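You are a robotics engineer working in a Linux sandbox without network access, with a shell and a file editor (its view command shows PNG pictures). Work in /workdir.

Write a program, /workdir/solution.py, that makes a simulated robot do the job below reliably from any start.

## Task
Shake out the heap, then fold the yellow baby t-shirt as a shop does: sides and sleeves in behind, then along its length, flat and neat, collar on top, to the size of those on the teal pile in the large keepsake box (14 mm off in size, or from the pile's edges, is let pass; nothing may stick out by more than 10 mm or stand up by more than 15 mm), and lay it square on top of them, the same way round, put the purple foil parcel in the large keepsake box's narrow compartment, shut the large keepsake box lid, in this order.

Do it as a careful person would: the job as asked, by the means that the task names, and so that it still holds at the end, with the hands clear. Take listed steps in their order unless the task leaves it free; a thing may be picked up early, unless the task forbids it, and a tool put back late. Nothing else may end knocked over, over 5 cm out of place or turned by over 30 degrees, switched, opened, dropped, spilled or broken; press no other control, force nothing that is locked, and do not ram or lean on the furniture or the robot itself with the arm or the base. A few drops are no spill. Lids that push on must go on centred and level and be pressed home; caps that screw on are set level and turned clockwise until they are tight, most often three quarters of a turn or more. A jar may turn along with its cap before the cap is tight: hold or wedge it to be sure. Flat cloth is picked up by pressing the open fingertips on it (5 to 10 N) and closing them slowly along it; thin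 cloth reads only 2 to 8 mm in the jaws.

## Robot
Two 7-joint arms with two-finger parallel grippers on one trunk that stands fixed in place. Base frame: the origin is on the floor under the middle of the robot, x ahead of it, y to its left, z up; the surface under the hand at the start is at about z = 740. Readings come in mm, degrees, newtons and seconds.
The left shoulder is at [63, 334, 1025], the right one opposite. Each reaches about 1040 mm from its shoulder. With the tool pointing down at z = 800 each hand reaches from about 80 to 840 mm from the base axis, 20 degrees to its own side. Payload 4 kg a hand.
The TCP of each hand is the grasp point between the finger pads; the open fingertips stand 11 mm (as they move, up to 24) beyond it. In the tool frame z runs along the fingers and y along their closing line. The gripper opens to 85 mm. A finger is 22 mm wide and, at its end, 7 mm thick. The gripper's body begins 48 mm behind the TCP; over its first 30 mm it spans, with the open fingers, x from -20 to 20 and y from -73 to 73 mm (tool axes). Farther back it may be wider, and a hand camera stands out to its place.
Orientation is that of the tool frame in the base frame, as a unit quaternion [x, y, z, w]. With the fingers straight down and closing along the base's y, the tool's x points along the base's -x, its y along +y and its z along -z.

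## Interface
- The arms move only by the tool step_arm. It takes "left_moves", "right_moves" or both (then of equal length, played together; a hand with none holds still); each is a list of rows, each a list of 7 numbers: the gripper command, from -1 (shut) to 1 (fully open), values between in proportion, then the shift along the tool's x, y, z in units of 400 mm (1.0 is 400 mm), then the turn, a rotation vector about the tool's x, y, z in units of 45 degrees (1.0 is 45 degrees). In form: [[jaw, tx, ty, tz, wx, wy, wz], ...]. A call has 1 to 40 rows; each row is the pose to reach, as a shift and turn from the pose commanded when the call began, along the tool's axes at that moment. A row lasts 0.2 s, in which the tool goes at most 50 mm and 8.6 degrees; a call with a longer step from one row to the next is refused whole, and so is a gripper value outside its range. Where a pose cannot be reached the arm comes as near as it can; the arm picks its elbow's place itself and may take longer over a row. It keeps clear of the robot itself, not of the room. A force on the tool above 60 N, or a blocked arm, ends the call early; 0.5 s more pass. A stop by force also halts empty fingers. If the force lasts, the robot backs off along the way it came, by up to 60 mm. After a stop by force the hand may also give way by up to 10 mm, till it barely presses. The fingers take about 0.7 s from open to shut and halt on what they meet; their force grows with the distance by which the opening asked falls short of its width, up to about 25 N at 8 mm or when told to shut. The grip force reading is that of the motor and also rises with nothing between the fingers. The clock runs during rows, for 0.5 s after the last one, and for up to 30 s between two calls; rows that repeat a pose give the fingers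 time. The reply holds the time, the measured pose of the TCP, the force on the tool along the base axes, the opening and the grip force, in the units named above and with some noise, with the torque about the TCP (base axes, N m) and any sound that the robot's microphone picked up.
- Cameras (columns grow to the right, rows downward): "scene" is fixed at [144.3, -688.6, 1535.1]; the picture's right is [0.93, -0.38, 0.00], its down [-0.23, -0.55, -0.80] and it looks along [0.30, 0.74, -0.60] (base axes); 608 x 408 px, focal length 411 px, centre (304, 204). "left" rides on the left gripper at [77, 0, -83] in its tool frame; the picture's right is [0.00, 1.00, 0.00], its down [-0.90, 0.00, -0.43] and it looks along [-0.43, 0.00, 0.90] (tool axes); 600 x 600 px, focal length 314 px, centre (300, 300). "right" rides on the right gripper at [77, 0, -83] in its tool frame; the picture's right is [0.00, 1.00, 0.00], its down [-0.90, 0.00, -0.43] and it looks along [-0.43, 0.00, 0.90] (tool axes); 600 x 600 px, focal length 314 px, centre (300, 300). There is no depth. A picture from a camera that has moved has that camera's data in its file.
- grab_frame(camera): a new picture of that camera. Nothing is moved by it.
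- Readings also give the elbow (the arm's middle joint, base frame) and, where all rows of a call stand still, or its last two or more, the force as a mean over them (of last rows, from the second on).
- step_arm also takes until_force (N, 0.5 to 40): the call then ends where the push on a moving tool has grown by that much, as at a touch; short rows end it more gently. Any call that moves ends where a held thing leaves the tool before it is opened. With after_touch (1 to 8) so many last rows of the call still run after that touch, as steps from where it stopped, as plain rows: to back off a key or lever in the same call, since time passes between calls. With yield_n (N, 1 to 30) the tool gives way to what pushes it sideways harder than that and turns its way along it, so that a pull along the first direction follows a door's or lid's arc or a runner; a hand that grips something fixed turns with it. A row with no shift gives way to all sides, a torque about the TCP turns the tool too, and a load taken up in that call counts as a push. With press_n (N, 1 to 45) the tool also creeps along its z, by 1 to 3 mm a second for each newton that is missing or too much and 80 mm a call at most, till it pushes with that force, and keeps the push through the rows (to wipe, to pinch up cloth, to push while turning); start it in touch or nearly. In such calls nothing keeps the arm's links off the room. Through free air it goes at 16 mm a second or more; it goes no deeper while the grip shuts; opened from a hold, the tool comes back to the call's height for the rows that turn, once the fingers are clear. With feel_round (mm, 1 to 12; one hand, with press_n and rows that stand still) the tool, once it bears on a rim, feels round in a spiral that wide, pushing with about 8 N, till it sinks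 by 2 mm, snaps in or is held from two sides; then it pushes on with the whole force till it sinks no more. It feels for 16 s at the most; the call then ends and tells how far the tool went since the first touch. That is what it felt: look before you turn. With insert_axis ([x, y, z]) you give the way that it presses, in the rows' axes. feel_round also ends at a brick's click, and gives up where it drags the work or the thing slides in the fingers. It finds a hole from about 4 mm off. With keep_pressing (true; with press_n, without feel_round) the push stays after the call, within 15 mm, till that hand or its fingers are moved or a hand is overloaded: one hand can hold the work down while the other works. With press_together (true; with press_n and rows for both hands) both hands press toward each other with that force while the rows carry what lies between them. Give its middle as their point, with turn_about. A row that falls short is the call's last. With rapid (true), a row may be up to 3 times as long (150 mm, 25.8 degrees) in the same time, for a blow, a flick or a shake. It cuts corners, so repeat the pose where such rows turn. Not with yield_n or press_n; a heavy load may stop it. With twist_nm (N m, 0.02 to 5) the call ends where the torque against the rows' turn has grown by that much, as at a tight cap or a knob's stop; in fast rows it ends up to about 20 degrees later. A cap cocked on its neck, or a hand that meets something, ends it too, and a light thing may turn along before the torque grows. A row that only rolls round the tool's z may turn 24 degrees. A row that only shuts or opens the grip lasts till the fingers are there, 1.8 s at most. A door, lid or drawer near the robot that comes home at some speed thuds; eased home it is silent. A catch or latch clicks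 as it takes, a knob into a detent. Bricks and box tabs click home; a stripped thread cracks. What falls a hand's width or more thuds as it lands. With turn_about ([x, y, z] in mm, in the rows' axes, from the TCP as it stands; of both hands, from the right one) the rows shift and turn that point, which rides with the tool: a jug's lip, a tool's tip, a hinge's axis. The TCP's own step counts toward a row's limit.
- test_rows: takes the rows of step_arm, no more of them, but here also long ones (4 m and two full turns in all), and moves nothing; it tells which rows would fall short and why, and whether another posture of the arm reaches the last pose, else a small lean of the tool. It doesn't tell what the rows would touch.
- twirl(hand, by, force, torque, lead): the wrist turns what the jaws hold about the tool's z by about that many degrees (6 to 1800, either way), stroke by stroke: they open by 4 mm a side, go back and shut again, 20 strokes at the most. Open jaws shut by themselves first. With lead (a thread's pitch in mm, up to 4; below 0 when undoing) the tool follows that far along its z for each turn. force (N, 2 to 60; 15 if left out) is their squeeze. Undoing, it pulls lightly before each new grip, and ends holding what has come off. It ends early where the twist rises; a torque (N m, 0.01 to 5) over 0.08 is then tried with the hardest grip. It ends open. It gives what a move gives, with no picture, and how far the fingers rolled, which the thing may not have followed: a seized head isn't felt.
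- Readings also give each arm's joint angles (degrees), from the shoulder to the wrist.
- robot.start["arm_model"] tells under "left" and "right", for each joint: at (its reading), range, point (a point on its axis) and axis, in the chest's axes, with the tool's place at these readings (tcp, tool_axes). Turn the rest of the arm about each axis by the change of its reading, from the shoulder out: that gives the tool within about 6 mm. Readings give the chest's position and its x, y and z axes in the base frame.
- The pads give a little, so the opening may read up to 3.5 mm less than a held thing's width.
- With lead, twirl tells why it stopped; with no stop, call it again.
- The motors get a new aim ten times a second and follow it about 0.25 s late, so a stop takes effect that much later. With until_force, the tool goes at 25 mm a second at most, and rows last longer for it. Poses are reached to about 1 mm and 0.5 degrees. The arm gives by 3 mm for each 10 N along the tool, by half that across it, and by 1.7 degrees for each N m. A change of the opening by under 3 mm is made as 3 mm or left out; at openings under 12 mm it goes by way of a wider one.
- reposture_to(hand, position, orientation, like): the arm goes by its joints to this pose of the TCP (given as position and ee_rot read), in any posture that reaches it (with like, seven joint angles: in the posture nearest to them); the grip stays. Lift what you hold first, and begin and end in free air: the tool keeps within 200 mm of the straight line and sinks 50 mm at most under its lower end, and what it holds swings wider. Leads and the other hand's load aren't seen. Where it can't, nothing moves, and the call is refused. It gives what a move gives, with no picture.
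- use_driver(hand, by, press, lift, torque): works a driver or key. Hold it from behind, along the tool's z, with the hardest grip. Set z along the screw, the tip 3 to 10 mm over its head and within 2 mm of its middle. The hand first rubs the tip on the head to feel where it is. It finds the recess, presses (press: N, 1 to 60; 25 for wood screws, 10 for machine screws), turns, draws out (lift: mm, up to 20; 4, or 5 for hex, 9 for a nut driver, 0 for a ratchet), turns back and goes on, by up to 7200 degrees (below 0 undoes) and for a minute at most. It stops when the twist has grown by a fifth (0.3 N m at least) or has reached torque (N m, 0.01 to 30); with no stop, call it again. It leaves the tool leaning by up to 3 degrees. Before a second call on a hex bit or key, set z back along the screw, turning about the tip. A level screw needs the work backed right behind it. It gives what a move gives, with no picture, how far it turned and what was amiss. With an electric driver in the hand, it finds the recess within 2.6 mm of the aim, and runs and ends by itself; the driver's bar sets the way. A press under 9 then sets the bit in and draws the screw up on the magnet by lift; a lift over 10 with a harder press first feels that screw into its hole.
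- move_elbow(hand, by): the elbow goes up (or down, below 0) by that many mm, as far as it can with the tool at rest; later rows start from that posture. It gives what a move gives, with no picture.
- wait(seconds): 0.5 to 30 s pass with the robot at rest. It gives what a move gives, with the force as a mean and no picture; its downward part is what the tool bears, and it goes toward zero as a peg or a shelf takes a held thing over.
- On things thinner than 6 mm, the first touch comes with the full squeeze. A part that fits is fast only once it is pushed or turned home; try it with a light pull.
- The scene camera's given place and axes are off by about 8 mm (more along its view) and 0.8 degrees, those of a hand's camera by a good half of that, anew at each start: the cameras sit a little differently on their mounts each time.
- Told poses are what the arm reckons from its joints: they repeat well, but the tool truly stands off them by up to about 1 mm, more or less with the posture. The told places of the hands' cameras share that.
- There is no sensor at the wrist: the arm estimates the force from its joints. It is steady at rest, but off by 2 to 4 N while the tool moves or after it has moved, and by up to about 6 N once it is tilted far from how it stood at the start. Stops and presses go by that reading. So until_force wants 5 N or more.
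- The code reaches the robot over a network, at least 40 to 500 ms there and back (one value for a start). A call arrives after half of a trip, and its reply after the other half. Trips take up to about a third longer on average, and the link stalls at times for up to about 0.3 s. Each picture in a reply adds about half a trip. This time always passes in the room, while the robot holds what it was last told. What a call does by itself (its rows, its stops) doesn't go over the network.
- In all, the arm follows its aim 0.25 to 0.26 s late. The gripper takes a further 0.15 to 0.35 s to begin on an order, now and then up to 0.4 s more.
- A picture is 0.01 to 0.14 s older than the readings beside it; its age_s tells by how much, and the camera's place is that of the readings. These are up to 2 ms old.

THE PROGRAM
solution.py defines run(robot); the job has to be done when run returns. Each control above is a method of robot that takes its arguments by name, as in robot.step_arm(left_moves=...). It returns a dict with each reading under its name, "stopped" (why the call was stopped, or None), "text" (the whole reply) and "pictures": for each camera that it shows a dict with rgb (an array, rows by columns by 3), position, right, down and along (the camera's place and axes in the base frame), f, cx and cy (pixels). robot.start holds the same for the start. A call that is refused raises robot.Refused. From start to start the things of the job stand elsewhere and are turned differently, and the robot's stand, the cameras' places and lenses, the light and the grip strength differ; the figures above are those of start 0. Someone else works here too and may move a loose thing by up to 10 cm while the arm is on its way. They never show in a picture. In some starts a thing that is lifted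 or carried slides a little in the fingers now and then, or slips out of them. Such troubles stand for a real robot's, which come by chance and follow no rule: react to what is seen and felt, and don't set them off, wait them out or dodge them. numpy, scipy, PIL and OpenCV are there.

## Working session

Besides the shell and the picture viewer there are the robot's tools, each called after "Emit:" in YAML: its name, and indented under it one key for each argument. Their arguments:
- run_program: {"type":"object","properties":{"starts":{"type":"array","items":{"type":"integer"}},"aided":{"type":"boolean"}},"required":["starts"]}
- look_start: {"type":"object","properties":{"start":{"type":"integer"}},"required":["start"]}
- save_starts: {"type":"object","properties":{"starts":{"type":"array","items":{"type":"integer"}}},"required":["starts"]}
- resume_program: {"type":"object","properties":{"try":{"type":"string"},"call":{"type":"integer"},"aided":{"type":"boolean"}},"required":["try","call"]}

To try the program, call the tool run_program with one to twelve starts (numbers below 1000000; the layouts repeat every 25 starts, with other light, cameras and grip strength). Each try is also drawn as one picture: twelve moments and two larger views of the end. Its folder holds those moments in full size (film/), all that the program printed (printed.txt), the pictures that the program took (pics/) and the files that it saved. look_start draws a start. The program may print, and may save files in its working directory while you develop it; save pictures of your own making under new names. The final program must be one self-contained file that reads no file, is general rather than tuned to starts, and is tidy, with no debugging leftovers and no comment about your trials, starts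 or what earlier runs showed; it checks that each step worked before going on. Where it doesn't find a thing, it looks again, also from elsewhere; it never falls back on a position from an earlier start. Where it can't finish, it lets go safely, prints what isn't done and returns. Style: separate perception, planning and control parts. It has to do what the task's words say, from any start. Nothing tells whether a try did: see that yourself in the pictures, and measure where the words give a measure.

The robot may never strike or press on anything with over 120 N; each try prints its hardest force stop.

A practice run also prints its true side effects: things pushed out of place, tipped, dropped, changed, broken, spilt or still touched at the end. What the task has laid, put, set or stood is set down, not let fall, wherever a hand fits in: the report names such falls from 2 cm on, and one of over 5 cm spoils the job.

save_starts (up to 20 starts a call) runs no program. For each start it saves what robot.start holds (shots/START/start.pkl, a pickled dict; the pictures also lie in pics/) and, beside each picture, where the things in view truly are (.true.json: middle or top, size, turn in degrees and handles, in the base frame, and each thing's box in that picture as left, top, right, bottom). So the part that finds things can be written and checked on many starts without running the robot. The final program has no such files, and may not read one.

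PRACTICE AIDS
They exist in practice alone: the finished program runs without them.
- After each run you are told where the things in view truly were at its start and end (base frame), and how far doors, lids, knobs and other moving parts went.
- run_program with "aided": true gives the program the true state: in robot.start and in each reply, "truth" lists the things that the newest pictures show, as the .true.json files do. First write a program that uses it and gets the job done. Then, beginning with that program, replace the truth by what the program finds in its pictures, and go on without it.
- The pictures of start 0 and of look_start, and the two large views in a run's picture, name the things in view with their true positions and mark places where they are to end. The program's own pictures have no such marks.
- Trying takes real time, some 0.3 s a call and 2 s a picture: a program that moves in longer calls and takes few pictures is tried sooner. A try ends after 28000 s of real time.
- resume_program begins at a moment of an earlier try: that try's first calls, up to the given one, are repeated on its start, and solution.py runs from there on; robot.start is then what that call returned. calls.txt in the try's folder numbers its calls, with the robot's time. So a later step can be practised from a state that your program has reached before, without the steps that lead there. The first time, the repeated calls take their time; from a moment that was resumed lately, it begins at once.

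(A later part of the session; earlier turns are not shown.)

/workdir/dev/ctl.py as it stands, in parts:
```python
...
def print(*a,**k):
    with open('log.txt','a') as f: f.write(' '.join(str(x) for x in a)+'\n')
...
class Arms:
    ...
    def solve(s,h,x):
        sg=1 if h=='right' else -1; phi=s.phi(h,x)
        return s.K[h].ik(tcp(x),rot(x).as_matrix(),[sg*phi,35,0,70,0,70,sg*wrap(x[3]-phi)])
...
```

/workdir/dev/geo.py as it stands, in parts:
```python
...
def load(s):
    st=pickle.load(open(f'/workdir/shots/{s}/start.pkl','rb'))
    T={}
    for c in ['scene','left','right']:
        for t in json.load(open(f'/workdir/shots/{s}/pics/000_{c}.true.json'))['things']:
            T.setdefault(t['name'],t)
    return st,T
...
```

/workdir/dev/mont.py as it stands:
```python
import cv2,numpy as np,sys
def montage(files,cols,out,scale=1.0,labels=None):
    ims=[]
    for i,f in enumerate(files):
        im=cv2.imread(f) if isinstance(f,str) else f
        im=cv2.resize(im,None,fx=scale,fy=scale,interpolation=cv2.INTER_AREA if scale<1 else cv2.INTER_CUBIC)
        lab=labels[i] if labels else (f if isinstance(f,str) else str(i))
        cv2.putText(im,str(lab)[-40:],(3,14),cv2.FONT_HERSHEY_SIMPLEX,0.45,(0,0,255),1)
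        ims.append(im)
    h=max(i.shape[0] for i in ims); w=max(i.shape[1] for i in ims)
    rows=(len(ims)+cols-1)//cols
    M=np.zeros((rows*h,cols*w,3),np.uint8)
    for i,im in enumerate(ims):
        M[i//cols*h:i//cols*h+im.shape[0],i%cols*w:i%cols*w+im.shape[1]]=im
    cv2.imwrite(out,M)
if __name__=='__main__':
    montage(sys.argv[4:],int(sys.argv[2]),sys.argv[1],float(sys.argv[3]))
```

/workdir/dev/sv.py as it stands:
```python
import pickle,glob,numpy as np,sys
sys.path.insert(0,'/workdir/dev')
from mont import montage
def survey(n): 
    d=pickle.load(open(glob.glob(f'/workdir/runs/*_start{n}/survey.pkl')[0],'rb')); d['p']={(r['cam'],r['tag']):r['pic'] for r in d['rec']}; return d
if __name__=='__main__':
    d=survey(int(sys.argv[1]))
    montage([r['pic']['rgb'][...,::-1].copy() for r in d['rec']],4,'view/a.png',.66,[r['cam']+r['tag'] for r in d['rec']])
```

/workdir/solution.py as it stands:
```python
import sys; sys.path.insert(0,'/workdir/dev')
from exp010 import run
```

View /workdir/view/a.png

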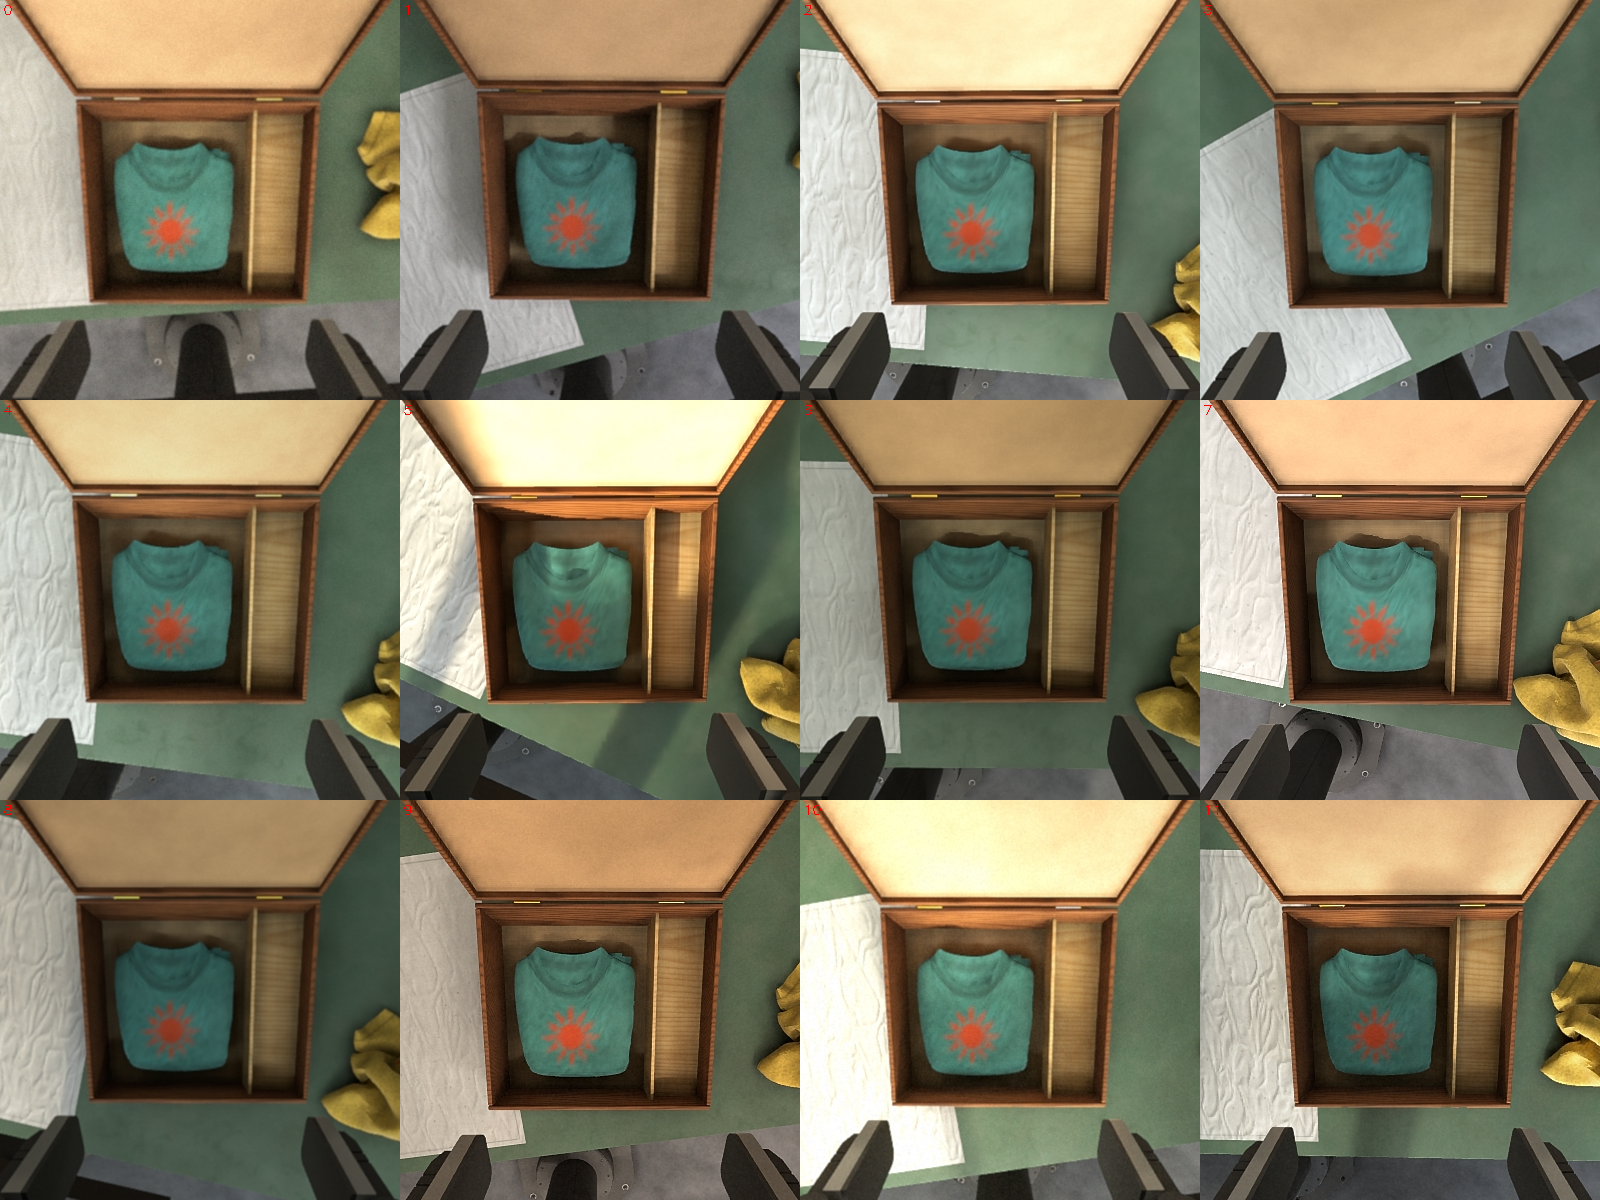

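```bash
mkdir -p /workdir/src; cd /workdir/src; cat > p0_head.py <<'EOF'
"""Shake out and fold the yellow t-shirt, lay it on the pile in the keepsake box, put the
parcel in the narrow compartment and shut the lid.

Units are mm and degrees, in the base frame.  The parts are: geometry, perception (pictures to
places), planning (places to collision-free hand paths), control (paths to robot calls), and
the job, which strings them together and checks each step.
"""
from dataclasses import dataclass
from itertools import combinations, product

import cv2
import numpy as np
from scipy.optimize import least_squares, minimize
from scipy.spatial.transform import Rotation

HANDS = ('left', 'right')
SIDE = {'left': 1, 'right': -1}
OTHER = {'left': 'right', 'right': 'left'}
UP = np.array([0., 0., 1.])

NOMINAL_TABLE = 740.
BOX_HALF = np.array([121., 139.])     # front to hinge, side to side
BOX_HEIGHT = 84.
BOX_WALL = 8.
SLOT_OFFSET = -101.                   # middle of the narrow compartment, across the box
LID_LENGTH = 242.
LID_OPEN = 102.
PILE_HEIGHT = 44.
PILE_SIZE = np.array([178., 163.])    # collar to fold, side to side
PARCEL_SIZE = np.array([90., 40., 36.])
SHIRT_LENGTH = 355.
SHIRT_WIDTH = 257.
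SHIRT_SPAN = 400.


class Setback(Exception):
    """A step did not go as planned."""


# ======================================================================================
# Geometry
# ======================================================================================

def wrap(angle, period=360.):
    return (angle + period / 2) % period - period / 2


def heading(angle):
    """Level unit vector(s) of a compass angle."""
    a = np.radians(angle)
    return np.stack([np.cos(a), np.sin(a), np.zeros_like(a)], -1)


def bearing(v):
    v = np.asarray(v, float)
    return np.degrees(np.arctan2(v[..., 1], v[..., 0]))


def length(v):
    return np.linalg.norm(v, axis=-1)


def unit(v):
    return v / np.maximum(length(v), 1e-9)[..., None]


@dataclass
class Frame:
    """A level frame: u runs along its yaw, v to the left of that."""
    origin: np.ndarray
    yaw: float

    @property
    def axes(self):
        return np.array([heading(self.yaw), heading(self.yaw + 90.), UP])

    def at(self, u, v, height=0.):
        return self.origin + np.stack(np.broadcast_arrays(u, v, height), -1) @ self.axes

    def local(self, points):
        return (np.asarray(points) - self.origin) @ self.axes.T


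def lid_point(box, out, across, angle=LID_OPEN, above=0.):
    """A point of the lid, `out` from the hinge and `above` its underside."""
    c, s = np.cos(np.radians(angle)), np.sin(np.radians(angle))
    return box.at(BOX_HALF[0] - out * c + above * s, across, BOX_HEIGHT + out * s + above * c)
EOF
cat > p1_see.py <<'EOF'


# ======================================================================================
# Perception
# ======================================================================================

class Picture:
    """A picture with its camera; `mount` corrects the camera's told place and axes."""

    def __init__(self, raw, mount=np.zeros(6)):
        self.raw = raw
        self.rgb = np.asarray(raw['rgb'], np.float32)[..., :3]
        axes = np.array([raw['right'], raw['down'], raw['along']], float).T
        self.place = np.asarray(raw['position'], float) + axes @ mount[:3]
        self.axes = axes @ Rotation.from_rotvec(mount[3:], degrees=True).as_matrix()
        self.focal = raw['f']
        self.centre = np.array([raw['cx'], raw['cy']]) - .5

    def project(self, points):
        p = (np.asarray(points, float) - self.place) @ self.axes
        return self.centre + self.focal * p[..., :2] / np.maximum(p[..., 2:], 1e-3)

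    def rays(self, pixels):
        p = (np.asarray(pixels, float) - self.centre) / self.focal
        return unit(np.concatenate([p, np.ones_like(p[..., :1])], -1) @ self.axes.T)

    def on_plane(self, pixels, height):
        rays = self.rays(pixels)
        return self.place + rays * (height - self.place[2]) / rays[..., 2:]

    def sample(self, image, points):
        """The values of an image at a table of points; 0 outside the picture."""
        pixels = self.project(points).astype(np.float32)
        return cv2.remap(image.astype(np.float32), pixels[..., 0], pixels[..., 1], cv2.INTER_LINEAR)

    def colour(self, name):
        """Mask of one of the scene's colours, from ratios that hold in light and shade."""
        r, g, b = np.log(cv2.GaussianBlur(self.rgb, (0, 0), .8) + 4.).transpose(2, 0, 1)
        red, warm, lit = r - g, g - b, np.maximum(r, g) > np.log(36.)
        if name == 'purple':
            return (red > .3) & (warm < -.45) & (b > np.log(24.))
        return lit & {'yellow': (red > -.1) & (warm > .42) & (warm - red > .3),
                      'print': (red > .55) & (warm > .15),
                      'teal': (red < -.34) & (warm > -.15) & (warm < .3),
                      'table': (red > -.36) & (red < -.06) & (warm > .05) & (warm < .42),
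                      'sheet': (abs(red) < .12) & (abs(warm) < .2) & (g > np.log(95.)),
                      'wood': (red + warm > .26) & (red > .02) & (warm > .05)}[name]

    def unobstructed(self):
        """The part of a hand camera's picture that its own fingers never cover."""
        mask = np.zeros(self.rgb.shape[:2], bool)
        mask[2:int(self.centre[1] + .08 * self.focal), 2:-2] = True
        return mask


class Chart:
    """A level, square-meshed map: columns run along the frame's u, rows along its v."""

    def __init__(self, frame, half_u, half_v, step):
        self.frame, self.step, self.corner = frame, step, -np.array([half_u, half_v], float)
        self.u, self.v = np.meshgrid(np.arange(-half_u, half_u, step), np.arange(-half_v, half_v, step))
        self.points = frame.at(self.u, self.v)

    def mask(self, picture, mask):
        return picture.sample(mask, self.points) > .5

    def place(self, cells):
        uv = self.corner + self.step * np.asarray(cells, float)
        return self.frame.at(uv[..., 0], uv[..., 1])


def disc(radius):
    size = 2 * max(1, int(round(radius))) + 1
    return cv2.getStructuringElement(cv2.MORPH_ELLIPSE, (size, size))


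def morph(mask, operation, radius):
    return cv2.morphologyEx(mask.astype(np.uint8), operation, disc(radius)) > 0


def outline(mask):
    """The outer contour of a mask's largest patch, or None."""
    found, _ = cv2.findContours(mask.astype(np.uint8), cv2.RETR_EXTERNAL, cv2.CHAIN_APPROX_NONE)
    return max(found, key=cv2.contourArea)[:, 0] if found else None


def largest_patch(mask):
    """The largest patch of a mask, with its holes filled."""
    patch, contour = np.zeros(mask.shape, np.uint8), outline(mask)
    if contour is not None:
        cv2.fillPoly(patch, [contour], 1)
    return patch > 0


def calibrate_mount(raws, table):
    """How a hand camera truly sits: the correction that makes its views of the table agree."""
    middle = np.mean([raw['position'] for raw in raws], 0)
    chart = Chart(Frame(np.r_[middle[0] + 60., middle[1], table], 0.), 330, 420, 2.5)
    pictures = [Picture(raw) for raw in raws]
    greys = [np.log(p.rgb.mean(2) + 8.) for p in pictures]
    flat = [morph(morph(chart.mask(p, (p.colour('table') | p.colour('sheet')) & p.unobstructed()),
                        cv2.MORPH_CLOSE, 2), cv2.MORPH_ERODE, 9) for p in pictures]
    pairs = list(combinations(range(len(raws)), 2))
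    spread = np.array([4., 4., 4., .4, .4, .4])

    def mismatch(mount, blur):
        textures = []
        for raw, grey in zip(raws, greys):
            image = Picture(raw, mount).sample(grey, chart.points)
            texture = cv2.GaussianBlur(image, (0, 0), blur) - cv2.GaussianBlur(image, (0, 0), 2.5 * blur)
            textures.append(texture / np.sqrt(cv2.GaussianBlur(texture ** 2, (0, 0), 4 * blur) + 4e-5))
        return np.concatenate([(textures[i] - textures[j])[flat[i] & flat[j]][::3] for i, j in pairs])

    mount = np.zeros(6)
    for blur in (3., 3., 2., 2., 1.2, 1.2, 1.2, 1.2):
        error = mismatch(mount, blur)
        slopes = np.stack([(mismatch(mount + d, blur) - error) / .2 for d in np.diag(.2 * spread)], 1)
        weighted = slopes / (1. + (error[:, None] / .5) ** 2)
        mount -= spread * np.linalg.solve(weighted.T @ slopes + 8. * np.eye(6),
                                          weighted.T @ error + 8. * mount / spread)
    return mount if np.all(abs(mount) < 4.5 * spread) else np.zeros(6)


def find_table(pictures, table):
    """The table top's extent: near and far x, right and left y."""
    chart = Chart(Frame(np.array([650., 0., table]), 0.), 550, 1200, 3.)
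    green = sum(chart.mask(p, p.colour('table') & p.unobstructed()) for p in pictures) > 0
    green = morph(green, cv2.MORPH_OPEN, 4)
    xs, ys = np.flatnonzero(green.sum(0) > 60), np.flatnonzero(green.sum(1) > 40)
    if not len(xs) or not len(ys):
        return None
    (near, right, _), (far, left, _) = chart.place([[xs[0], ys[0]], [xs[-1], ys[-1]]])
    return near, far, right, left


def box_edges(box):
    """Points just inside and just outside the rim's three free edges and the lid's two sides."""
    t = np.linspace(-.9, .9, 25)
    rim = [(-BOX_HALF[0] + 0 * t, BOX_HALF[1] * t, 1., 0.)]
    rim += [(BOX_HALF[0] * t, s * BOX_HALF[1] + 0 * t, 0., -s) for s in (1., -1.)]
    return [np.concatenate([box.at(u + du * d, v + dv * d, BOX_HEIGHT) for u, v, du, dv in rim] +
                           [lid_point(box, 70. + 60. * t, s * (BOX_HALF[1] - d)) for s in (1., -1.)])
            for d in (2.5, -2.5)]


def locate_box(pictures, table):
    """The open box, roughly: around the teal pile, turned so that rim and lid fall on wood."""
    chart = Chart(Frame(np.array([600., 0., table + PILE_HEIGHT]), 0.), 400, 900, 3.)
    patches = [largest_patch(morph(chart.mask(p, p.colour('teal') & p.unobstructed()), cv2.MORPH_OPEN, 2))
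               for p in pictures]
    best = int(np.argmax([patch.sum() for patch in patches]))
    if patches[best].sum() * chart.step ** 2 < .4 * PILE_SIZE.prod():
        return None
    pile, picture = chart.points[patches[best]].mean(0), pictures[best]
    wood = cv2.GaussianBlur(picture.colour('wood') - .5, (0, 0), 2.) * picture.unobstructed()
    t = np.linspace(-1., 1., 15)

    def match(box):
        def ring(grow, height):
            a, b = BOX_HALF + grow
            return np.concatenate([box.at(a * t, b, height), box.at(a * t, -b, height), box.at(-a, b * t, height)])
        lid = lid_point(box, np.array([[20.], [70.], [120.]]), 120. * t).reshape(-1, 3)
        beyond = np.concatenate([ring(18., BOX_HEIGHT), ring(18., 0.)]).reshape(2, -1, 3)
        return (picture.sample(wood, np.array([ring(-6., BOX_HEIGHT), lid])).sum()
                - picture.sample(wood, beyond).min(0).sum())

    guesses = [Frame(Frame(pile, yaw).at(du, dv, -PILE_HEIGHT), yaw)
               for yaw, du, dv in product(range(-60, 61, 4), range(-24, 25, 12), range(-56, -7, 12))]
    return max(guesses, key=match)


def refine_box(picture, box):
    """The box, finely, from a picture taken over it; None where its edges aren't there."""
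    r, _, b = picture.rgb.transpose(2, 0, 1)
    warmth = np.clip((r - b) / (.35 * cv2.GaussianBlur(r, (0, 0), 6.) + 8.), 0., 1.)

    def moved(d):
        return Frame(box.at(d[0], d[1]), box.yaw + d[2] / 2.)

    def contrast(d, image):
        inside, outside = picture.sample(image, np.array(box_edges(moved(d))))
        return -np.mean(inside - outside)

    soft = cv2.GaussianBlur(warmth, (0, 0), 2.5)
    shift = min(product(range(-20, 21, 5), range(-20, 21, 5), range(-12, 13, 4)), key=lambda d: contrast(d, soft))
    for image, reach in ((soft, 3.), (cv2.GaussianBlur(warmth, (0, 0), .8), 1.5)):
        fit = minimize(contrast, shift, (image,), 'Nelder-Mead',
                       options=dict(initial_simplex=shift + reach * np.eye(4, 3), xatol=.1, fatol=1e-3))
        shift = fit.x
    return moved(shift) if fit.fun < -.3 else None


def extent(local):
    """Low and high bounds in u and v of a patch's points, stray ones left out."""
    return np.percentile(local[:, :2], [.3, 99.7], axis=0)


def find_pile(picture, box):
    """The middle of the pile's top, turned as the box."""
    chart = Chart(Frame(box.at(0., 0., PILE_HEIGHT - 6.), box.yaw), *BOX_HALF, 1.)
    patch = largest_patch(morph(chart.mask(picture, picture.colour('teal')), cv2.MORPH_OPEN, 3))
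    if patch.sum() < .6 * PILE_SIZE.prod():
        return None
    return Frame(box.at(*extent(box.local(chart.points[patch])).mean(0), PILE_HEIGHT), box.yaw)


def find_parcel(picture, floor, allowed):
    """The parcel's foot (u along its length), by fitting its silhouette; `allowed` tests places."""
    count, labels, stats, middles = cv2.connectedComponentsWithStats(
        morph(picture.colour('purple'), cv2.MORPH_CLOSE, 2).astype(np.uint8))
    corners = np.array(list(product((-.5, .5), (-.5, .5), (0., 1.)))) * PARCEL_SIZE
    directions = heading(np.arange(0., 360., 10.))[:, :2].T
    fits = []
    for i in range(1, count):
        middle = picture.on_plane(middles[i], floor + PARCEL_SIZE[2] / 2)
        scale = ((middle - picture.place) @ picture.axes[:, 2]) / picture.focal
        if scale < 0 or not allowed(middle) or not 1500 < stats[i, cv2.CC_STAT_AREA] * scale ** 2 < 9000:
            continue
        seen = (outline(labels == i) @ directions).max(0)

        def gap(p):
            model = picture.project(Frame(np.r_[p[:2], floor], p[2]).at(*corners.T))
            return ((model @ directions).max(0) - seen) * scale + p[3]

        fit = min((least_squares(gap, [*middle[:2], yaw, 0.], loss='soft_l1') for yaw in (0., 60., 120.)),
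                  key=lambda f: f.cost)
        fits.append((np.sqrt(np.mean(fit.fun ** 2)) + abs(fit.x[3]) / 3., Frame(np.r_[fit.x[:2], floor], fit.x[2])))
    error, parcel = min(fits, key=lambda f: f[0], default=(np.inf, None))
    return parcel if error < 5. else None
EOF
cat > /workdir/dev/build.py <<'EOF'
import glob,sys
parts=sorted(glob.glob('/workdir/src/p[0-9]*.py'))
src=''.join(open(p).read() for p in parts)
open('/workdir/dev/S.py','w').write(src)
if len(sys.argv)>1:
    extra=open(sys.argv[1]).read() if sys.argv[1]!='final' else ''
    open('/workdir/solution.py','w').write(src+extra)
EOF
cat > /workdir/dev/t9.py <<'EOF'
import build, time
from sv import *; from S import *
np.set_printoptions(precision=1,suppress=True,linewidth=220)
for n in range(1000,1012):
    d=survey(n); T=d['T']; t=time.time()
    M={h:calibrate_mount([d['p'][h,k] for k in 'ABC'],740.) for h in HANDS}; t1=time.time()-t
    P={k:Picture(v,M[k[0]]) for k,v in d['p'].items() if k[0]!='scene'}
    high=[P[h,k] for h in HANDS for k in 'ABC']
    nar=T["large keepsake box's narrow compartment"]; a=nar['yaw']+90; tb=Frame(np.array(nar['top'])+101*heading(a+90),a)
    b0=locate_box(high,740.); b=refine_box(P['right','box'],b0); bu=refine_box(Picture(d['p']['right','box']),b0); pile=find_pile(P['right','box'],b)
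    tp=T['purple foil parcel']; e=lambda f:np.r_[(f.origin-tp['centre'])[:2],wrap(f.yaw-tp['yaw'],180)] if f else None
    eb=lambda b:np.r_[tb.local(b.origin)[:2],b.yaw-a]
    ok=lambda p:p[0]>250
    print(n,np.array(find_table(high,740.)).astype(int),'box0',eb(b0),'box',eb(b),'uncal',eb(bu),'pile',eb(pile)[:2],'parcel A',e(find_parcel(P['left','A'],740.,ok)),'near',e(find_parcel(P['left','parcel'],740.,ok)),'uncal',e(find_parcel(Picture(d['p']['left','parcel']),740.,ok)),'t %.1f %.1f'%(t1,time.time()-t))
    pickle.dump(M,open(f'/workdir/view/mount{n}.pkl','wb'))
EOF
cd /workdir/dev; python3 t9.py
```

```text
1000 [ 345 1135 -471  897] box0 [ 4.3 18.1  0. ] box [-1.1 -1.6  0.2] uncal [0.1 0.3 0.1] pile [-6.7 30.9] parcel A [-0.9  3.  -1.8] near [-0.5  0.1 -0.7] uncal [ 1.5 -0.3 -0.6] t 2.4 4.5
1001 [ 345 1135 -720  885] box0 [ 8.  -1.3  1. ] box [-0.2  0.1  0.2] uncal [ 5.9 -0.6 -0.2] pile [-5.3 32.1] parcel A [-0.1 -0.   0. ] near [-1.6 -0.9 -0.8] uncal [-2.8  0.5 -1.1] t 2.5 4.1
1002 [ 342 1138 -669  897] box0 [-11.3  -2.4   3. ] box [-3.4  1.6  0.8] uncal [-1.   0.6  0.7] pile [-9.3 34. ] parcel A [ 0.3 -0.4 -1.5] near [ 0.2 -0.7  0.3] uncal [ 2.9 -0.5  0.8] t 2.0 3.6
1003 [ 294 1102 -621  900] box0 [ 8.5 -4.6  3. ] box [-1.9  0.1  0.7] uncal [-4.4  3.   0.5] pile [-6.3 32. ] parcel A [-0.2  1.4  1.8] near [-2.6 -0.2  0.5] uncal [0.8 1.1 0.6] t 2.3 3.8
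1004 [ 342 1144 -723  894] box0 [-8.  -0.3  0. ] box [-3.6  0.6  0.2] uncal [ 1.5  3.7 -0.1] pile [-7.8 33.1] parcel A [3.  3.7 0.1] near [-0.3  1.2 -0.9] uncal [ 1.8 -1.9 -0.8] t 2.0 4.2
1005 [ 294 1099 -672  897] box0 [-9.5  1.3  1. ] box [-2.3 -0.7  0.5] uncal [1.8 1.6 0.1] pile [-7.7 33.3] parcel A [-0.7 -0.1 -1.8] near [ 0.4  0.3 -0.9] uncal [ 4.5  3.  -1.1] t 2.1 3.6
1006 [ 342 1141 -720  894] box0 [-8.9 -0.9 -1. ] box [-1.7 -0.2  0.4] uncal [1.8 2.8 0.2] pile [-6.4 32.8] parcel A [ 0.7  2.1 -1.4] near [-0.3  0.6  0.1] uncal [ 2.4 -3.3 -0.2] t 1.9 3.4
1007 [ 393 1138 -621  876] box0 [-7.8 -1.9  0. ] box [-2.9 -0.2  0.2] uncal [ 0.1 -2.2  0.1] pile [-6.5 32.8] parcel A [-1.4  1.   0.9] near [-1.5 -0.6  0.8] uncal [3.7 3.6 0.7] t 1.8 3.4
1008 [ 246 1045 -870  789] box0 [ 4.5 -1.1 -2. ] box [-0.9 -0.5  0.3] uncal [ 2.   1.2 -0. ] pile [-7. 31.] parcel A [ 0.9 -0.1 -1.3] near [-0.9  1.2  0.4] uncal [2.  6.7 0.3] t 1.9 3.4
1009 [ 397 1132 -618  885] box0 [-7.1 11.1 -1. ] box [-2.7 -0.2 -0. ] uncal [-5.9  0.5  0. ] pile [-6.2 32.8] parcel A [-0.8 -5.   1.3] near [ 0.1 -1.7  0.4] uncal [-1.6 -7.4  0.7] t 1.8 3.3
1010 [ 297 1090 -567  900] box0 [-10.5  17.1   1. ] box [ 1.1  3.5 -0.4] uncal [-4.2  5.  -0.6] pile [-6.7 32.1] parcel A [ 1.8 -1.1 -0.4] near [ 0.4 -0.9 -1.1] uncal [ 1.2 -1.2 -1.4] t 1.8 3.3
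1011 [ 345 1132 -864  795] box0 [ 1.3 -1.2 -1. ] box [ 1.3  3.9 -0.8] uncal [-4.1 -3.1 -0. ] pile [-5.9 31.5] parcel A [-0.9  0.2 -0.2] near [-2.3  0.5  0.4] uncal [-5.2  4.7  0.4] t 1.9 3.4
```

```bash
cd /workdir/dev; cat > t10.py <<'EOF'
from sv import *; from S import *
np.set_printoptions(precision=1,suppress=True,linewidth=220)
ims=[]
for n in (1000,1002,1010,1011):
    d=survey(n); T=d['T']; M=pickle.load(open(f'/workdir/view/mount{n}.pkl','rb'))
    p=Picture(d['p']['right','box'],M['right'])
    nar=T["large keepsake box's narrow compartment"]; a=nar['yaw']+90; tb=Frame(np.array(nar['top'])+101*heading(a+90),a); tb.origin[2]=740
    im=cv2.resize(d['p']['right','box']['rgb'][...,::-1],None,fx=3,fy=3,interpolation=cv2.INTER_CUBIC)
    ins,out=box_edges(tb)
    for q in p.project((ins+out)/2): cv2.circle(im,tuple(((q+.5)*3).astype(int)),1,(255,0,0),-1)
    ims.append(im[150:1100,480:1300])
montage(ims[::3],2,'/workdir/view/a.png',1)
# divider height from two oblique views
for n in (1000,1003,1005):
    d=survey(n); T=d['T']; M=pickle.load(open(f'/workdir/view/mount{n}.pkl','rb'))
    nar=T["large keepsake box's narrow compartment"]; a=nar['yaw']+90; tb=Frame(np.array(nar['top'])+101*heading(a+90),a); tb.origin[2]=740
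    for k in [('right','box'),('right','A'),('right','B'),('right','C')]:
        p=Picture(d['p'][k],M[k[0]]); vs=np.arange(-100,-40,1.)
        prof=p.sample(p.rgb[...,1],tb.at(np.arange(-40,60,5.)[:,None],vs,84.)).mean(0); v=vs[prof.argmax()]; c=tb.local(p.place)
        print(n,k,v,'slope',round((v-c[1])/(c[2]-84),3))
EOF
python3 t10.py
```

```text
1000 ('right', 'box') -66.0 slope -0.169
1000 ('right', 'A') -79.0 slope 0.586
1000 ('right', 'B') -87.0 slope 0.862
1000 ('right', 'C') -75.0 slope 0.32
1003 ('right', 'box') -65.0 slope -0.171
1003 ('right', 'A') -75.0 slope 0.41
1003 ('right', 'B') -80.0 slope 0.648
1003 ('right', 'C') -72.0 slope 0.153
1005 ('right', 'box') -65.0 slope -0.17
1005 ('right', 'A') -70.0 slope 0.174
1005 ('right', 'B') -73.0 slope 0.345
1005 ('right', 'C') -65.0 slope -0.133
```

View /workdir/view/a.png

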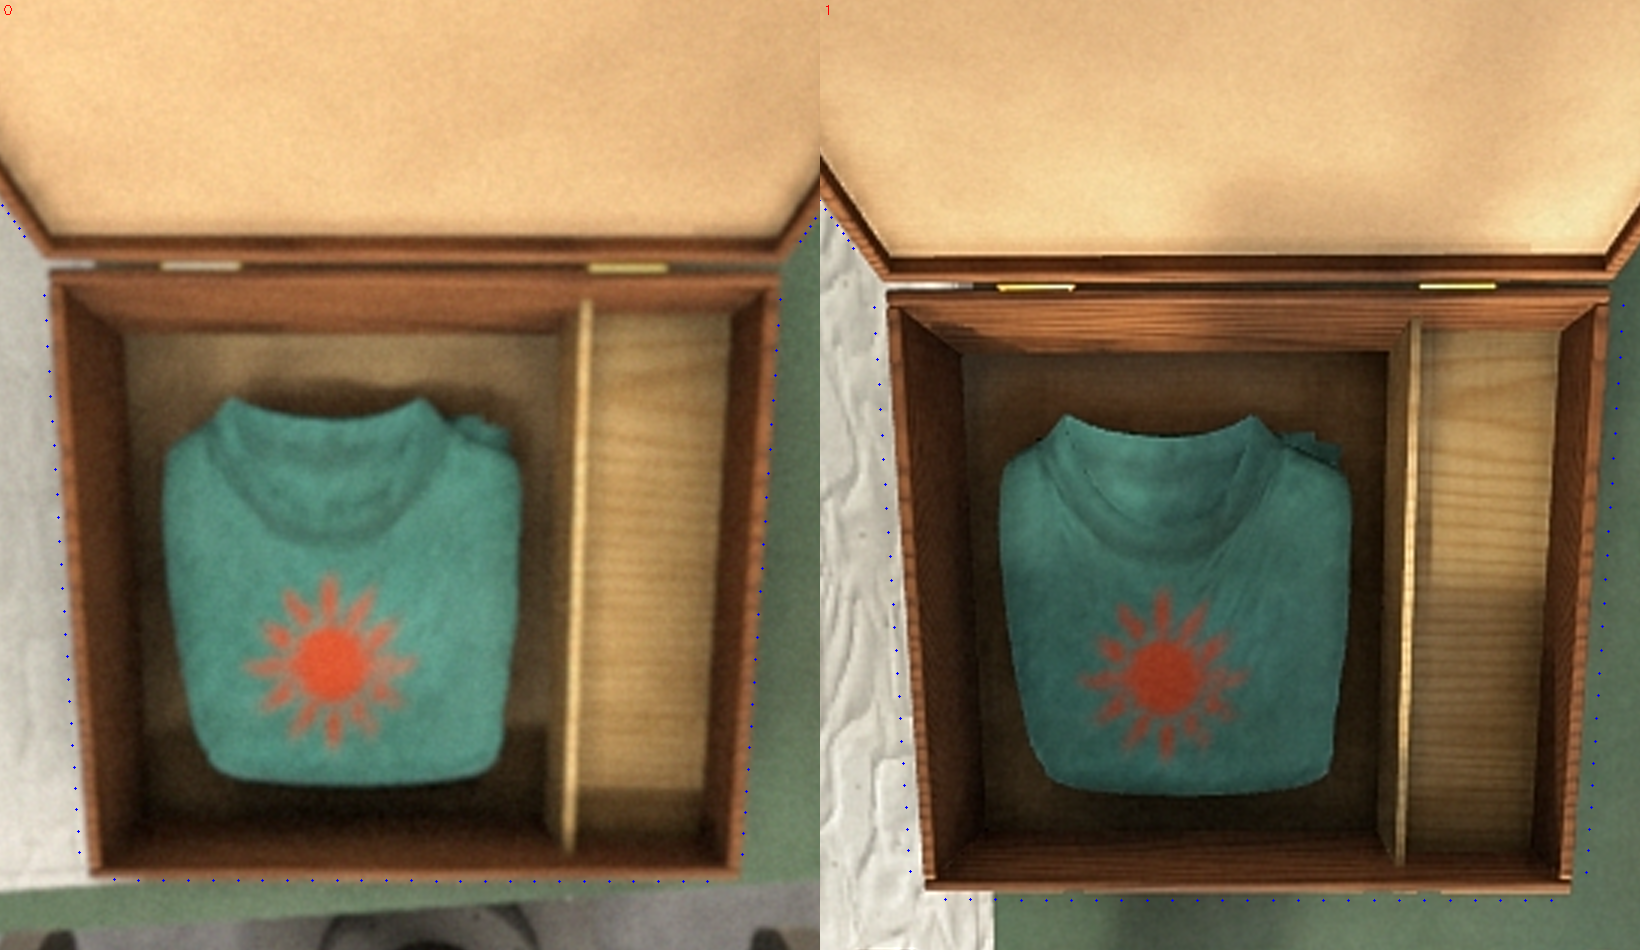

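```bash
cd /workdir/dev; cat > t11.py <<'EOF'
from sv import *; from S import *
import S
np.set_printoptions(precision=2,suppress=True,linewidth=220)
class Pic2(Picture):
    def __init__(s,raw,m=np.zeros(8)):
        Picture.__init__(s,raw,m[:6]); s.focal=s.focal*(1+m[6]/100); s.k=m[7]/100
    def project(s,points):
        p=(np.asarray(points,float)-s.place)@s.axes; q=p[...,:2]/np.maximum(p[...,2:],1e-3); r2=np.minimum((q**2).sum(-1,keepdims=True),2.5)
        return s.centre+s.focal*q*(1+s.k*r2)
def cal(raws,spread,table=740.):
    middle = np.mean([raw['position'] for raw in raws], 0)
    chart = Chart(Frame(np.r_[middle[0] + 60., middle[1], table], 0.), 330, 420, 2.5)
    pictures = [Picture(raw) for raw in raws]
    greys = [np.log(p.rgb.mean(2) + 8.) for p in pictures]
    flat = [morph(morph(chart.mask(p, (p.colour('table') | p.colour('sheet')) & p.unobstructed()),cv2.MORPH_CLOSE, 2), cv2.MORPH_ERODE, 9) for p in pictures]
    pairs = list(combinations(range(len(raws)), 2))
    def mismatch(mount, blur):
        textures = []
        for raw, grey in zip(raws, greys):
            image = Pic2(raw, mount).sample(grey, chart.points)
            texture = cv2.GaussianBlur(image, (0, 0), blur) - cv2.GaussianBlur(image, (0, 0), 2.5 * blur)
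            textures.append(texture / np.sqrt(cv2.GaussianBlur(texture ** 2, (0, 0), 4 * blur) + 4e-5))
        return np.concatenate([(textures[i] - textures[j])[flat[i] & flat[j]][::3] for i, j in pairs])
    mount = np.zeros(8)
    for blur in (3., 3., 2., 2., 1.2, 1.2, 1.2, 1.2,1.2,1.2,1.2,1.2):
        error = mismatch(mount, blur)
        slopes = np.stack([(mismatch(mount + d, blur) - error) / .2 for d in np.diag(.2 * spread)], 1)
        weighted = slopes / (1. + (error[:, None] / .5) ** 2)
        mount -= spread * np.linalg.solve(weighted.T @ slopes + 8. * np.eye(8), weighted.T @ error + 8. * mount / spread)
    return mount,np.mean(np.log1p((error/.5)**2))
for n in (1000,1002,1008,1010,1011):
    d=survey(n); T=d['T']
    for h in HANDS:
        raws=[d['p'][h,k] for k in 'ABC']
        a=cal(raws,np.array([4,4,4,.4,.4,.4,1e-4,1e-4])); b=cal(raws,np.array([4,4,4,.4,.4,.4,1.,2.]))
        print(n,h,raws[0]['f'],raws[0]['cx'],a[0][:6],'%.3f'%a[1],b[0],'%.3f'%b[1])
EOF
python3 t11.py
```

```text
1000 left 314.0 300.0 [ 0.56  3.7   2.73  0.41 -0.38  0.07] 0.277 [ 0.11  3.34 -1.26  0.37 -0.33  0.03  0.57  0.54] 0.272
1000 right 314.0 300.0 [ 1.16  3.83 -1.48  0.35  0.17 -0.16] 0.872 [ 0.74  3.78 -2.93  0.34  0.21 -0.16  0.21  0.2 ] 0.870
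1002 left 314.0 300.0 [ 1.26  3.43  0.9   0.14 -0.39  0.55] 0.158 [ 0.38  4.01 -4.33  0.18 -0.29  0.51  0.64  0.83] 0.154
1002 right 314.0 300.0 [-0.75  6.11 -0.78  0.6  -0.02 -0.15] 0.334 [-0.5   5.94 -2.3   0.58 -0.05 -0.13  0.13  0.39] 0.331
1008 left 314.0 300.0 [ 3.8   3.29  0.23  0.33  0.53 -0.04] 0.484 [ 3.04  3.38 -4.47  0.33  0.59 -0.02  0.64  0.72] 0.479
1008 right 314.0 300.0 [ 2.07  5.44  0.79  0.41  0.01 -0.42] 0.254 [ 2.41  5.22 -0.3   0.39 -0.03 -0.39  0.    0.6 ] 0.247
1010 left 314.0 300.0 [-2.77  4.63 -3.79  0.66  0.44 -0.24] 0.140 [-3.33  3.31 -4.82  0.51  0.5  -0.28  0.05  0.05] 0.132
1010 right 314.0 300.0 [ 0.64  0.01 -0.07  0.83  0.15 -0.21] 0.759 [ 0.74 -0.02 -1.73  0.82  0.16 -0.22  0.58 -0.82] 0.760
1011 left 314.0 300.0 [ 3.18 -0.5   5.05  0.6   0.11 -0.07] 0.268 [ 1.94 -0.06 -3.36  0.62  0.23 -0.06  1.18  1.08] 0.257
1011 right 314.0 300.0 [-1.65 -0.11  5.92  0.68 -0.34 -0.05] 0.373 [-0.39 -0.1   2.24  0.73 -0.42 -0.26  0.29  1.75] 0.341
```

```bash
cd /workdir/dev; sed -i '/^for n in (1000,1002/,$d' t11.py; cat > t12.py <<'EOF'
from t11 import *
np.set_printoptions(precision=1,suppress=True,linewidth=220)
def edges(p,tb):
    r,_,b=p.rgb.transpose(2,0,1); w=r-b; t=np.linspace(-.8,.8,30)[:,None]; ds=np.arange(-9,9.1,.25); out=[]
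    for pts in (tb.at(-121+ds+0*t,139*t,84.),tb.at(121*t,139-ds,84.),tb.at(121*t,-139+ds,84.)):
        pr=p.sample(w,pts).mean(0); g=np.gradient(cv2.GaussianBlur(pr[None],(0,0),3)[0]); out.append(ds[g.argmax()])
    return np.array([out[0],(out[1]+out[2])/2,(out[2]-out[1])/2])
R=[]
for n in range(1000,1012):
    d=survey(n); T=d['T']; nar=T["large keepsake box's narrow compartment"]; a=nar['yaw']+90; tb=Frame(np.array(nar['top'])+101*heading(a+90),a); tb.origin[2]=740
    o=[]; s=''
    for keys,sp in ((['A','B','C'],[1e-4,1e-4]),(['A','B','C'],[1,2]),(['A','B','C','heap','box'],[1,2])):
        m,_=cal([d['p']['right',k] for k in keys],np.array([4,4,4,.4,.4,.4]+sp)); o.append(edges(Pic2(d['p']['right','box'],m),tb)); s+=' %s z%.1f f%.1f k%.1f |'%(o[-1],m[2],m[6],m[7])
    print(n,edges(Pic2(d['p']['right','box']),tb),s); R.append(o)
print(np.mean(R,0),np.std(R,0))
EOF
python3 t12.py
```

```text
1000 [1.2 2.1 0.6]  [-0.5  1.4 -1.6] z-1.5 f-0.0 k-0.0 | [-0.5  1.1 -1.4] z-2.9 f0.2 k0.2 | [-0.2  1.  -2. ] z-4.5 f0.5 k0.3 |
1001 [ 6.5 -0.1 -0.6]  [-0.2 -0.1  0.1] z1.6 f-0.0 k-0.0 | [-0.5 -0.6  0.1] z-1.4 f0.4 k-0.1 | [ 0.8 -0.2 -1. ] z-3.6 f1.0 k0.8 |
1002 [-1.   2.   0.8]  [-3.   1.1  1.9] z-0.8 f-0.0 k0.0 | [-3.2  0.9  1.9] z-2.3 f0.1 k0.4 | [-3.   1.1  1.4] z-3.1 f0.4 k0.5 |
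1003 [-4.   1.1  3.1]  [-1.2  0.2  0. ] z-1.7 f0.0 k-0.0 | [-1.8 -0.1  0.1] z-3.1 f-0.0 k0.5 | [-1.   0.  -0.8] z-5.5 f0.6 k0.6 |
1004 [ 2.  -0.1  3.9]  [-3.8 -0.6  0.6] z0.0 f0.0 k0.0 | [-3.8 -1.   0.5] z-1.8 f0.1 k0.5 | [-2.  -0.1  0.4] z-2.9 f0.9 k0.7 |
1005 [2.  1.2 2. ]  [-2.2  0.1 -0.1] z-1.9 f-0.0 k0.0 | [-2.5 -0.1 -0.4] z-2.9 f-0.1 k0.4 | [-1.5  0.5 -0.8] z-4.2 f0.7 k0.7 |
1006 [2.2 1.  3. ]  [-1.5  0.1 -0.1] z-1.2 f-0.0 k0.0 | [-1.8  0.   0. ] z-2.3 f-0.0 k0.6 | [-0.8  0.5  0. ] z-3.9 f0.7 k0.9 |
1007 [ 0.5 -0.5 -2. ]  [-2.5 -0.4 -0.1] z1.3 f0.0 k-0.0 | [-2.5 -1.   0. ] z-2.3 f0.4 k1.0 | [-1.5 -0.4 -0.4] z-3.2 f1.0 k0.9 |
1008 [2.5 1.8 1.2]  [-0.2  1.8 -0.2] z0.8 f0.0 k0.0 | [-0.2  1.5 -0.5] z-0.3 f0.0 k0.6 | [-0.5  0.8  0. ] z-5.1 f0.7 k0.7 |
1009 [-6.2 -0.9  0.9]  [-2.  -1.   0.2] z-0.2 f-0.0 k-0.0 | [-2.  -1.1  0.4] z-3.1 f0.8 k-0.6 | [-1.8 -0.8 -0.2] z-2.8 f0.9 k0.2 |
1010 [-3.5  5.   1.8]  [2.8 5.  0.2] z-0.1 f0.0 k0.0 | [2.8 4.9 0.1] z-1.7 f0.6 k-0.8 | [ 1.8  4.6 -0.1] z-3.1 f0.8 k-1.3 |
1011 [-3.2  3.  -4. ]  [2.8 5.1 0.1] z5.9 f-0.0 k-0.0 | [ 2.8  4.6 -0.4] z2.2 f0.3 k1.8 | [0.8 3.2 1. ] z-1.2 f0.3 k1.6 |
[[-1.   1.1  0.1]
 [-1.1  0.8  0. ]
 [-0.8  0.9 -0.2]] [[2.  1.9 0.7]
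 [2.  2.  0.7]
 [1.3 1.5 0.9]]
```

```bash
cd /workdir/dev; python3 - <<'EOF'
from geo import *; from sv import *
for s in range(25):
    st,T=load(s); n=T["large keepsake box's narrow compartment"]; l=T.get('large keepsake box lid',{}); p=T.get('purple foil parcel',{})
    print(s,n['size'],n['top'][2],l.get('pivot',[0]*3)[2],l.get('handles',[[0]*3])[0][2],p.get('size'),[(c,st['pictures'][c]['f']) for c in('scene','left')], np.round(np.linalg.norm(np.array(l['pivot'][:2])-n['top'][:2]),1) if l else '')
for n in (1000,1009,1010,1011):
    d=survey(n); print(n,d['T'].get('large keepsake box'),d['T'].get('folded teal t-shirt'))
EOF
```

```text
0 [63.0, 230.0] 782.0 824.0 1067.0 [90.0, 40.0, 36.0] [('scene', 411.0), ('left', 314.0)] 158.2
1 [63.0, 230.0] 782.0 824.0 1067.0 [90.0, 40.0, 36.0] [('scene', 456.7), ('left', 314.0)] 158.6
2 [63.0, 230.0] 782.0 824.0 1067.0 [90.0, 40.0, 36.0] [('scene', 462.8), ('left', 314.0)] 158.4
3 [63.0, 230.0] 782.0 824.0 1067.0 [90.0, 40.0, 36.0] [('scene', 343.0), ('left', 314.0)] 157.9
4 [63.0, 230.0] 782.0 824.0 1067.0 [90.0, 40.0, 36.0] [('scene', 403.8), ('left', 314.0)] 157.9
5 [63.0, 230.0] 782.0 824.0 1067.0 [90.0, 40.0, 36.0] [('scene', 446.2), ('left', 314.0)] 158.6
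6 [63.0, 230.0] 782.0 824.0 1067.0 [90.0, 40.0, 36.0] [('scene', 395.6), ('left', 314.0)] 158.1
7 [63.0, 230.0] 782.0 824.0 1067.0 [90.0, 40.0, 36.0] [('scene', 486.3), ('left', 314.0)] 158.8
8 [63.0, 230.0] 782.0 824.0 1067.0 [90.0, 40.0, 36.0] [('scene', 392.1), ('left', 314.0)] 158.2
9 [63.0, 230.0] 782.0 824.0 1067.0 [90.0, 40.0, 36.0] [('scene', 549.5), ('left', 314.0)] 157.8
10 [63.0, 230.0] 782.0 824.0 1067.0 [90.0, 40.0, 36.0] [('scene', 371.7), ('left', 314.0)] 158.3
11 [63.0, 230.0] 782.0 824.0 1067.0 [90.0, 40.0, 36.0] [('scene', 366.4), ('left', 314.0)] 158.1
12 [63.0, 230.0] 782.0 824.0 1067.0 [90.0, 40.0, 36.0] [('scene', 435.0), ('left', 314.0)] 158.1
13 [63.0, 230.0] 782.0 824.0 1067.0 [90.0, 40.0, 36.0] [('scene', 447.9), ('left', 314.0)] 158.2
14 [63.0, 230.0] 782.0 824.0 1067.0 [90.0, 40.0, 36.0] [('scene', 560.5), ('left', 314.0)] 157.8
15 [63.0, 230.0] 782.0 824.0 1067.0 [90.0, 40.0, 36.0] [('scene', 347.1), ('left', 314.0)] 158.2
16 [63.0, 230.0] 782.0 824.0 1067.0 [90.0, 40.0, 36.0] [('scene', 331.5), ('left', 314.0)] 158.6
17 [63.0, 230.0] 782.0 824.0 1067.0 [90.0, 40.0, 36.0] [('scene', 353.4), ('left', 314.0)] 158.8
18 [63.0, 230.0] 782.0 824.0 1067.0 [90.0, 40.0, 36.0] [('scene', 378.6), ('left', 314.0)] 157.9
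19 [63.0, 230.0] 782.0 824.0 1067.0 [90.0, 40.0, 36.0] [('scene', 493.5), ('left', 314.0)] 157.8
20 [63.0, 230.0] 782.0 824.0 1067.0 [90.0, 40.0, 36.0] [('scene', 479.4), ('left', 314.0)] 157.9
21 [63.0, 230.0] 782.0 824.0 1067.0 [90.0, 40.0, 36.0] [('scene', 538.4), ('left', 314.0)] 159.0
22 [63.0, 230.0] 782.0 824.0 1067.0 [90.0, 40.0, 36.0] [('scene', 424.3), ('left', 314.0)] 159.0
23 [63.0, 230.0] 782.0 824.0 1067.0 [90.0, 40.0, 36.0] [('scene', 478.1), ('left', 314.0)] 157.5
24 [63.0, 230.0] 782.0 824.0 1067.0 [90.0, 40.0, 36.0] [('scene', 420.9), ('left', 314.0)] 158.4
1000 {'name': 'large keepsake box', 'centre': [512.0, -16.0, 782.0], 'size': [278.0, 242.0, 84.0], 'yaw': -94.0, 'tilt': 0, 'foot_top_z': [740.0, 824.0]} {'name': 'folded teal t-shirt', 'centre': [511.0, 16.0, 774.0], 'size': [163.0, 178.0, 20.0], 'yaw': -94.0, 'tilt': 0, 'foot_top_z': [764.0, 784.0]}
1009 {'name': 'large keepsake box', 'centre': [610.0, -169.0, 782.0], 'size': [278.0, 242.0, 84.0], 'yaw': -97.0, 'tilt': 0, 'foot_top_z': [740.0, 824.0]} {'name': 'folded teal t-shirt', 'centre': [611.0, -137.0, 774.0], 'size': [163.0, 178.0, 20.0], 'yaw': -97.0, 'tilt': 0, 'foot_top_z': [764.0, 784.0]}
1010 {'name': 'large keepsake box', 'centre': [554.0, -73.0, 782.0], 'size': [278.0, 242.0, 84.0], 'yaw': -99.0, 'tilt': 0, 'foot_top_z': [740.0, 824.0]} {'name': 'folded teal t-shirt', 'centre': [556.0, -41.0, 774.0], 'size': [163.0, 178.0, 20.0], 'yaw': -99.0, 'tilt': 0, 'foot_top_z': [764.0, 784.0]}
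1011 {'name': 'large keepsake box', 'centre': [582.0, -410.0, 782.0], 'size': [278.0, 242.0, 84.0], 'yaw': -89.0, 'tilt': 0, 'foot_top_z': [740.0, 824.0]} {'name': 'folded teal t-shirt', 'centre': [579.0, -378.0, 774.0], 'size': [163.0, 178.0, 20.0], 'yaw': -89.0, 'tilt': 0, 'foot_top_z': [764.0, 784.0]}
```

```bash
cd /workdir/dev; cat > t13.py <<'EOF'
from t11 import *
np.set_printoptions(precision=1,suppress=True,linewidth=220)
ims=[]
for n,keys in ((1011,['box','A','C']),(1010,['box','A','C'])):
    d=survey(n); T=d['T']; nar=T["large keepsake box's narrow compartment"]; a=nar['yaw']+90; tb=Frame(np.array(nar['top'])+101*heading(a+90),a); tb.origin[2]=740
    m,_=cal([d['p']['right',k] for k in ['A','B','C','heap','box']],np.array([4,4,4,.4,.4,.4,1,2]))
    for k in keys:
        p=Pic2(d['p']['right',k],m); c=Chart(Frame(tb.at(0,0,84),a),160,170,.65)
        im=p.sample(p.rgb,c.points).clip(0,255).astype(np.uint8)[...,::-1].copy()
        cv2.rectangle(im,(int(39/.65),int(31/.65)),(int(281/.65),int(309/.65)),(255,0,0),1); ims.append(im)
montage(ims,3,'/workdir/view/a.png',1)
EOF
python3 t13.py
```

```text
(no output)
```

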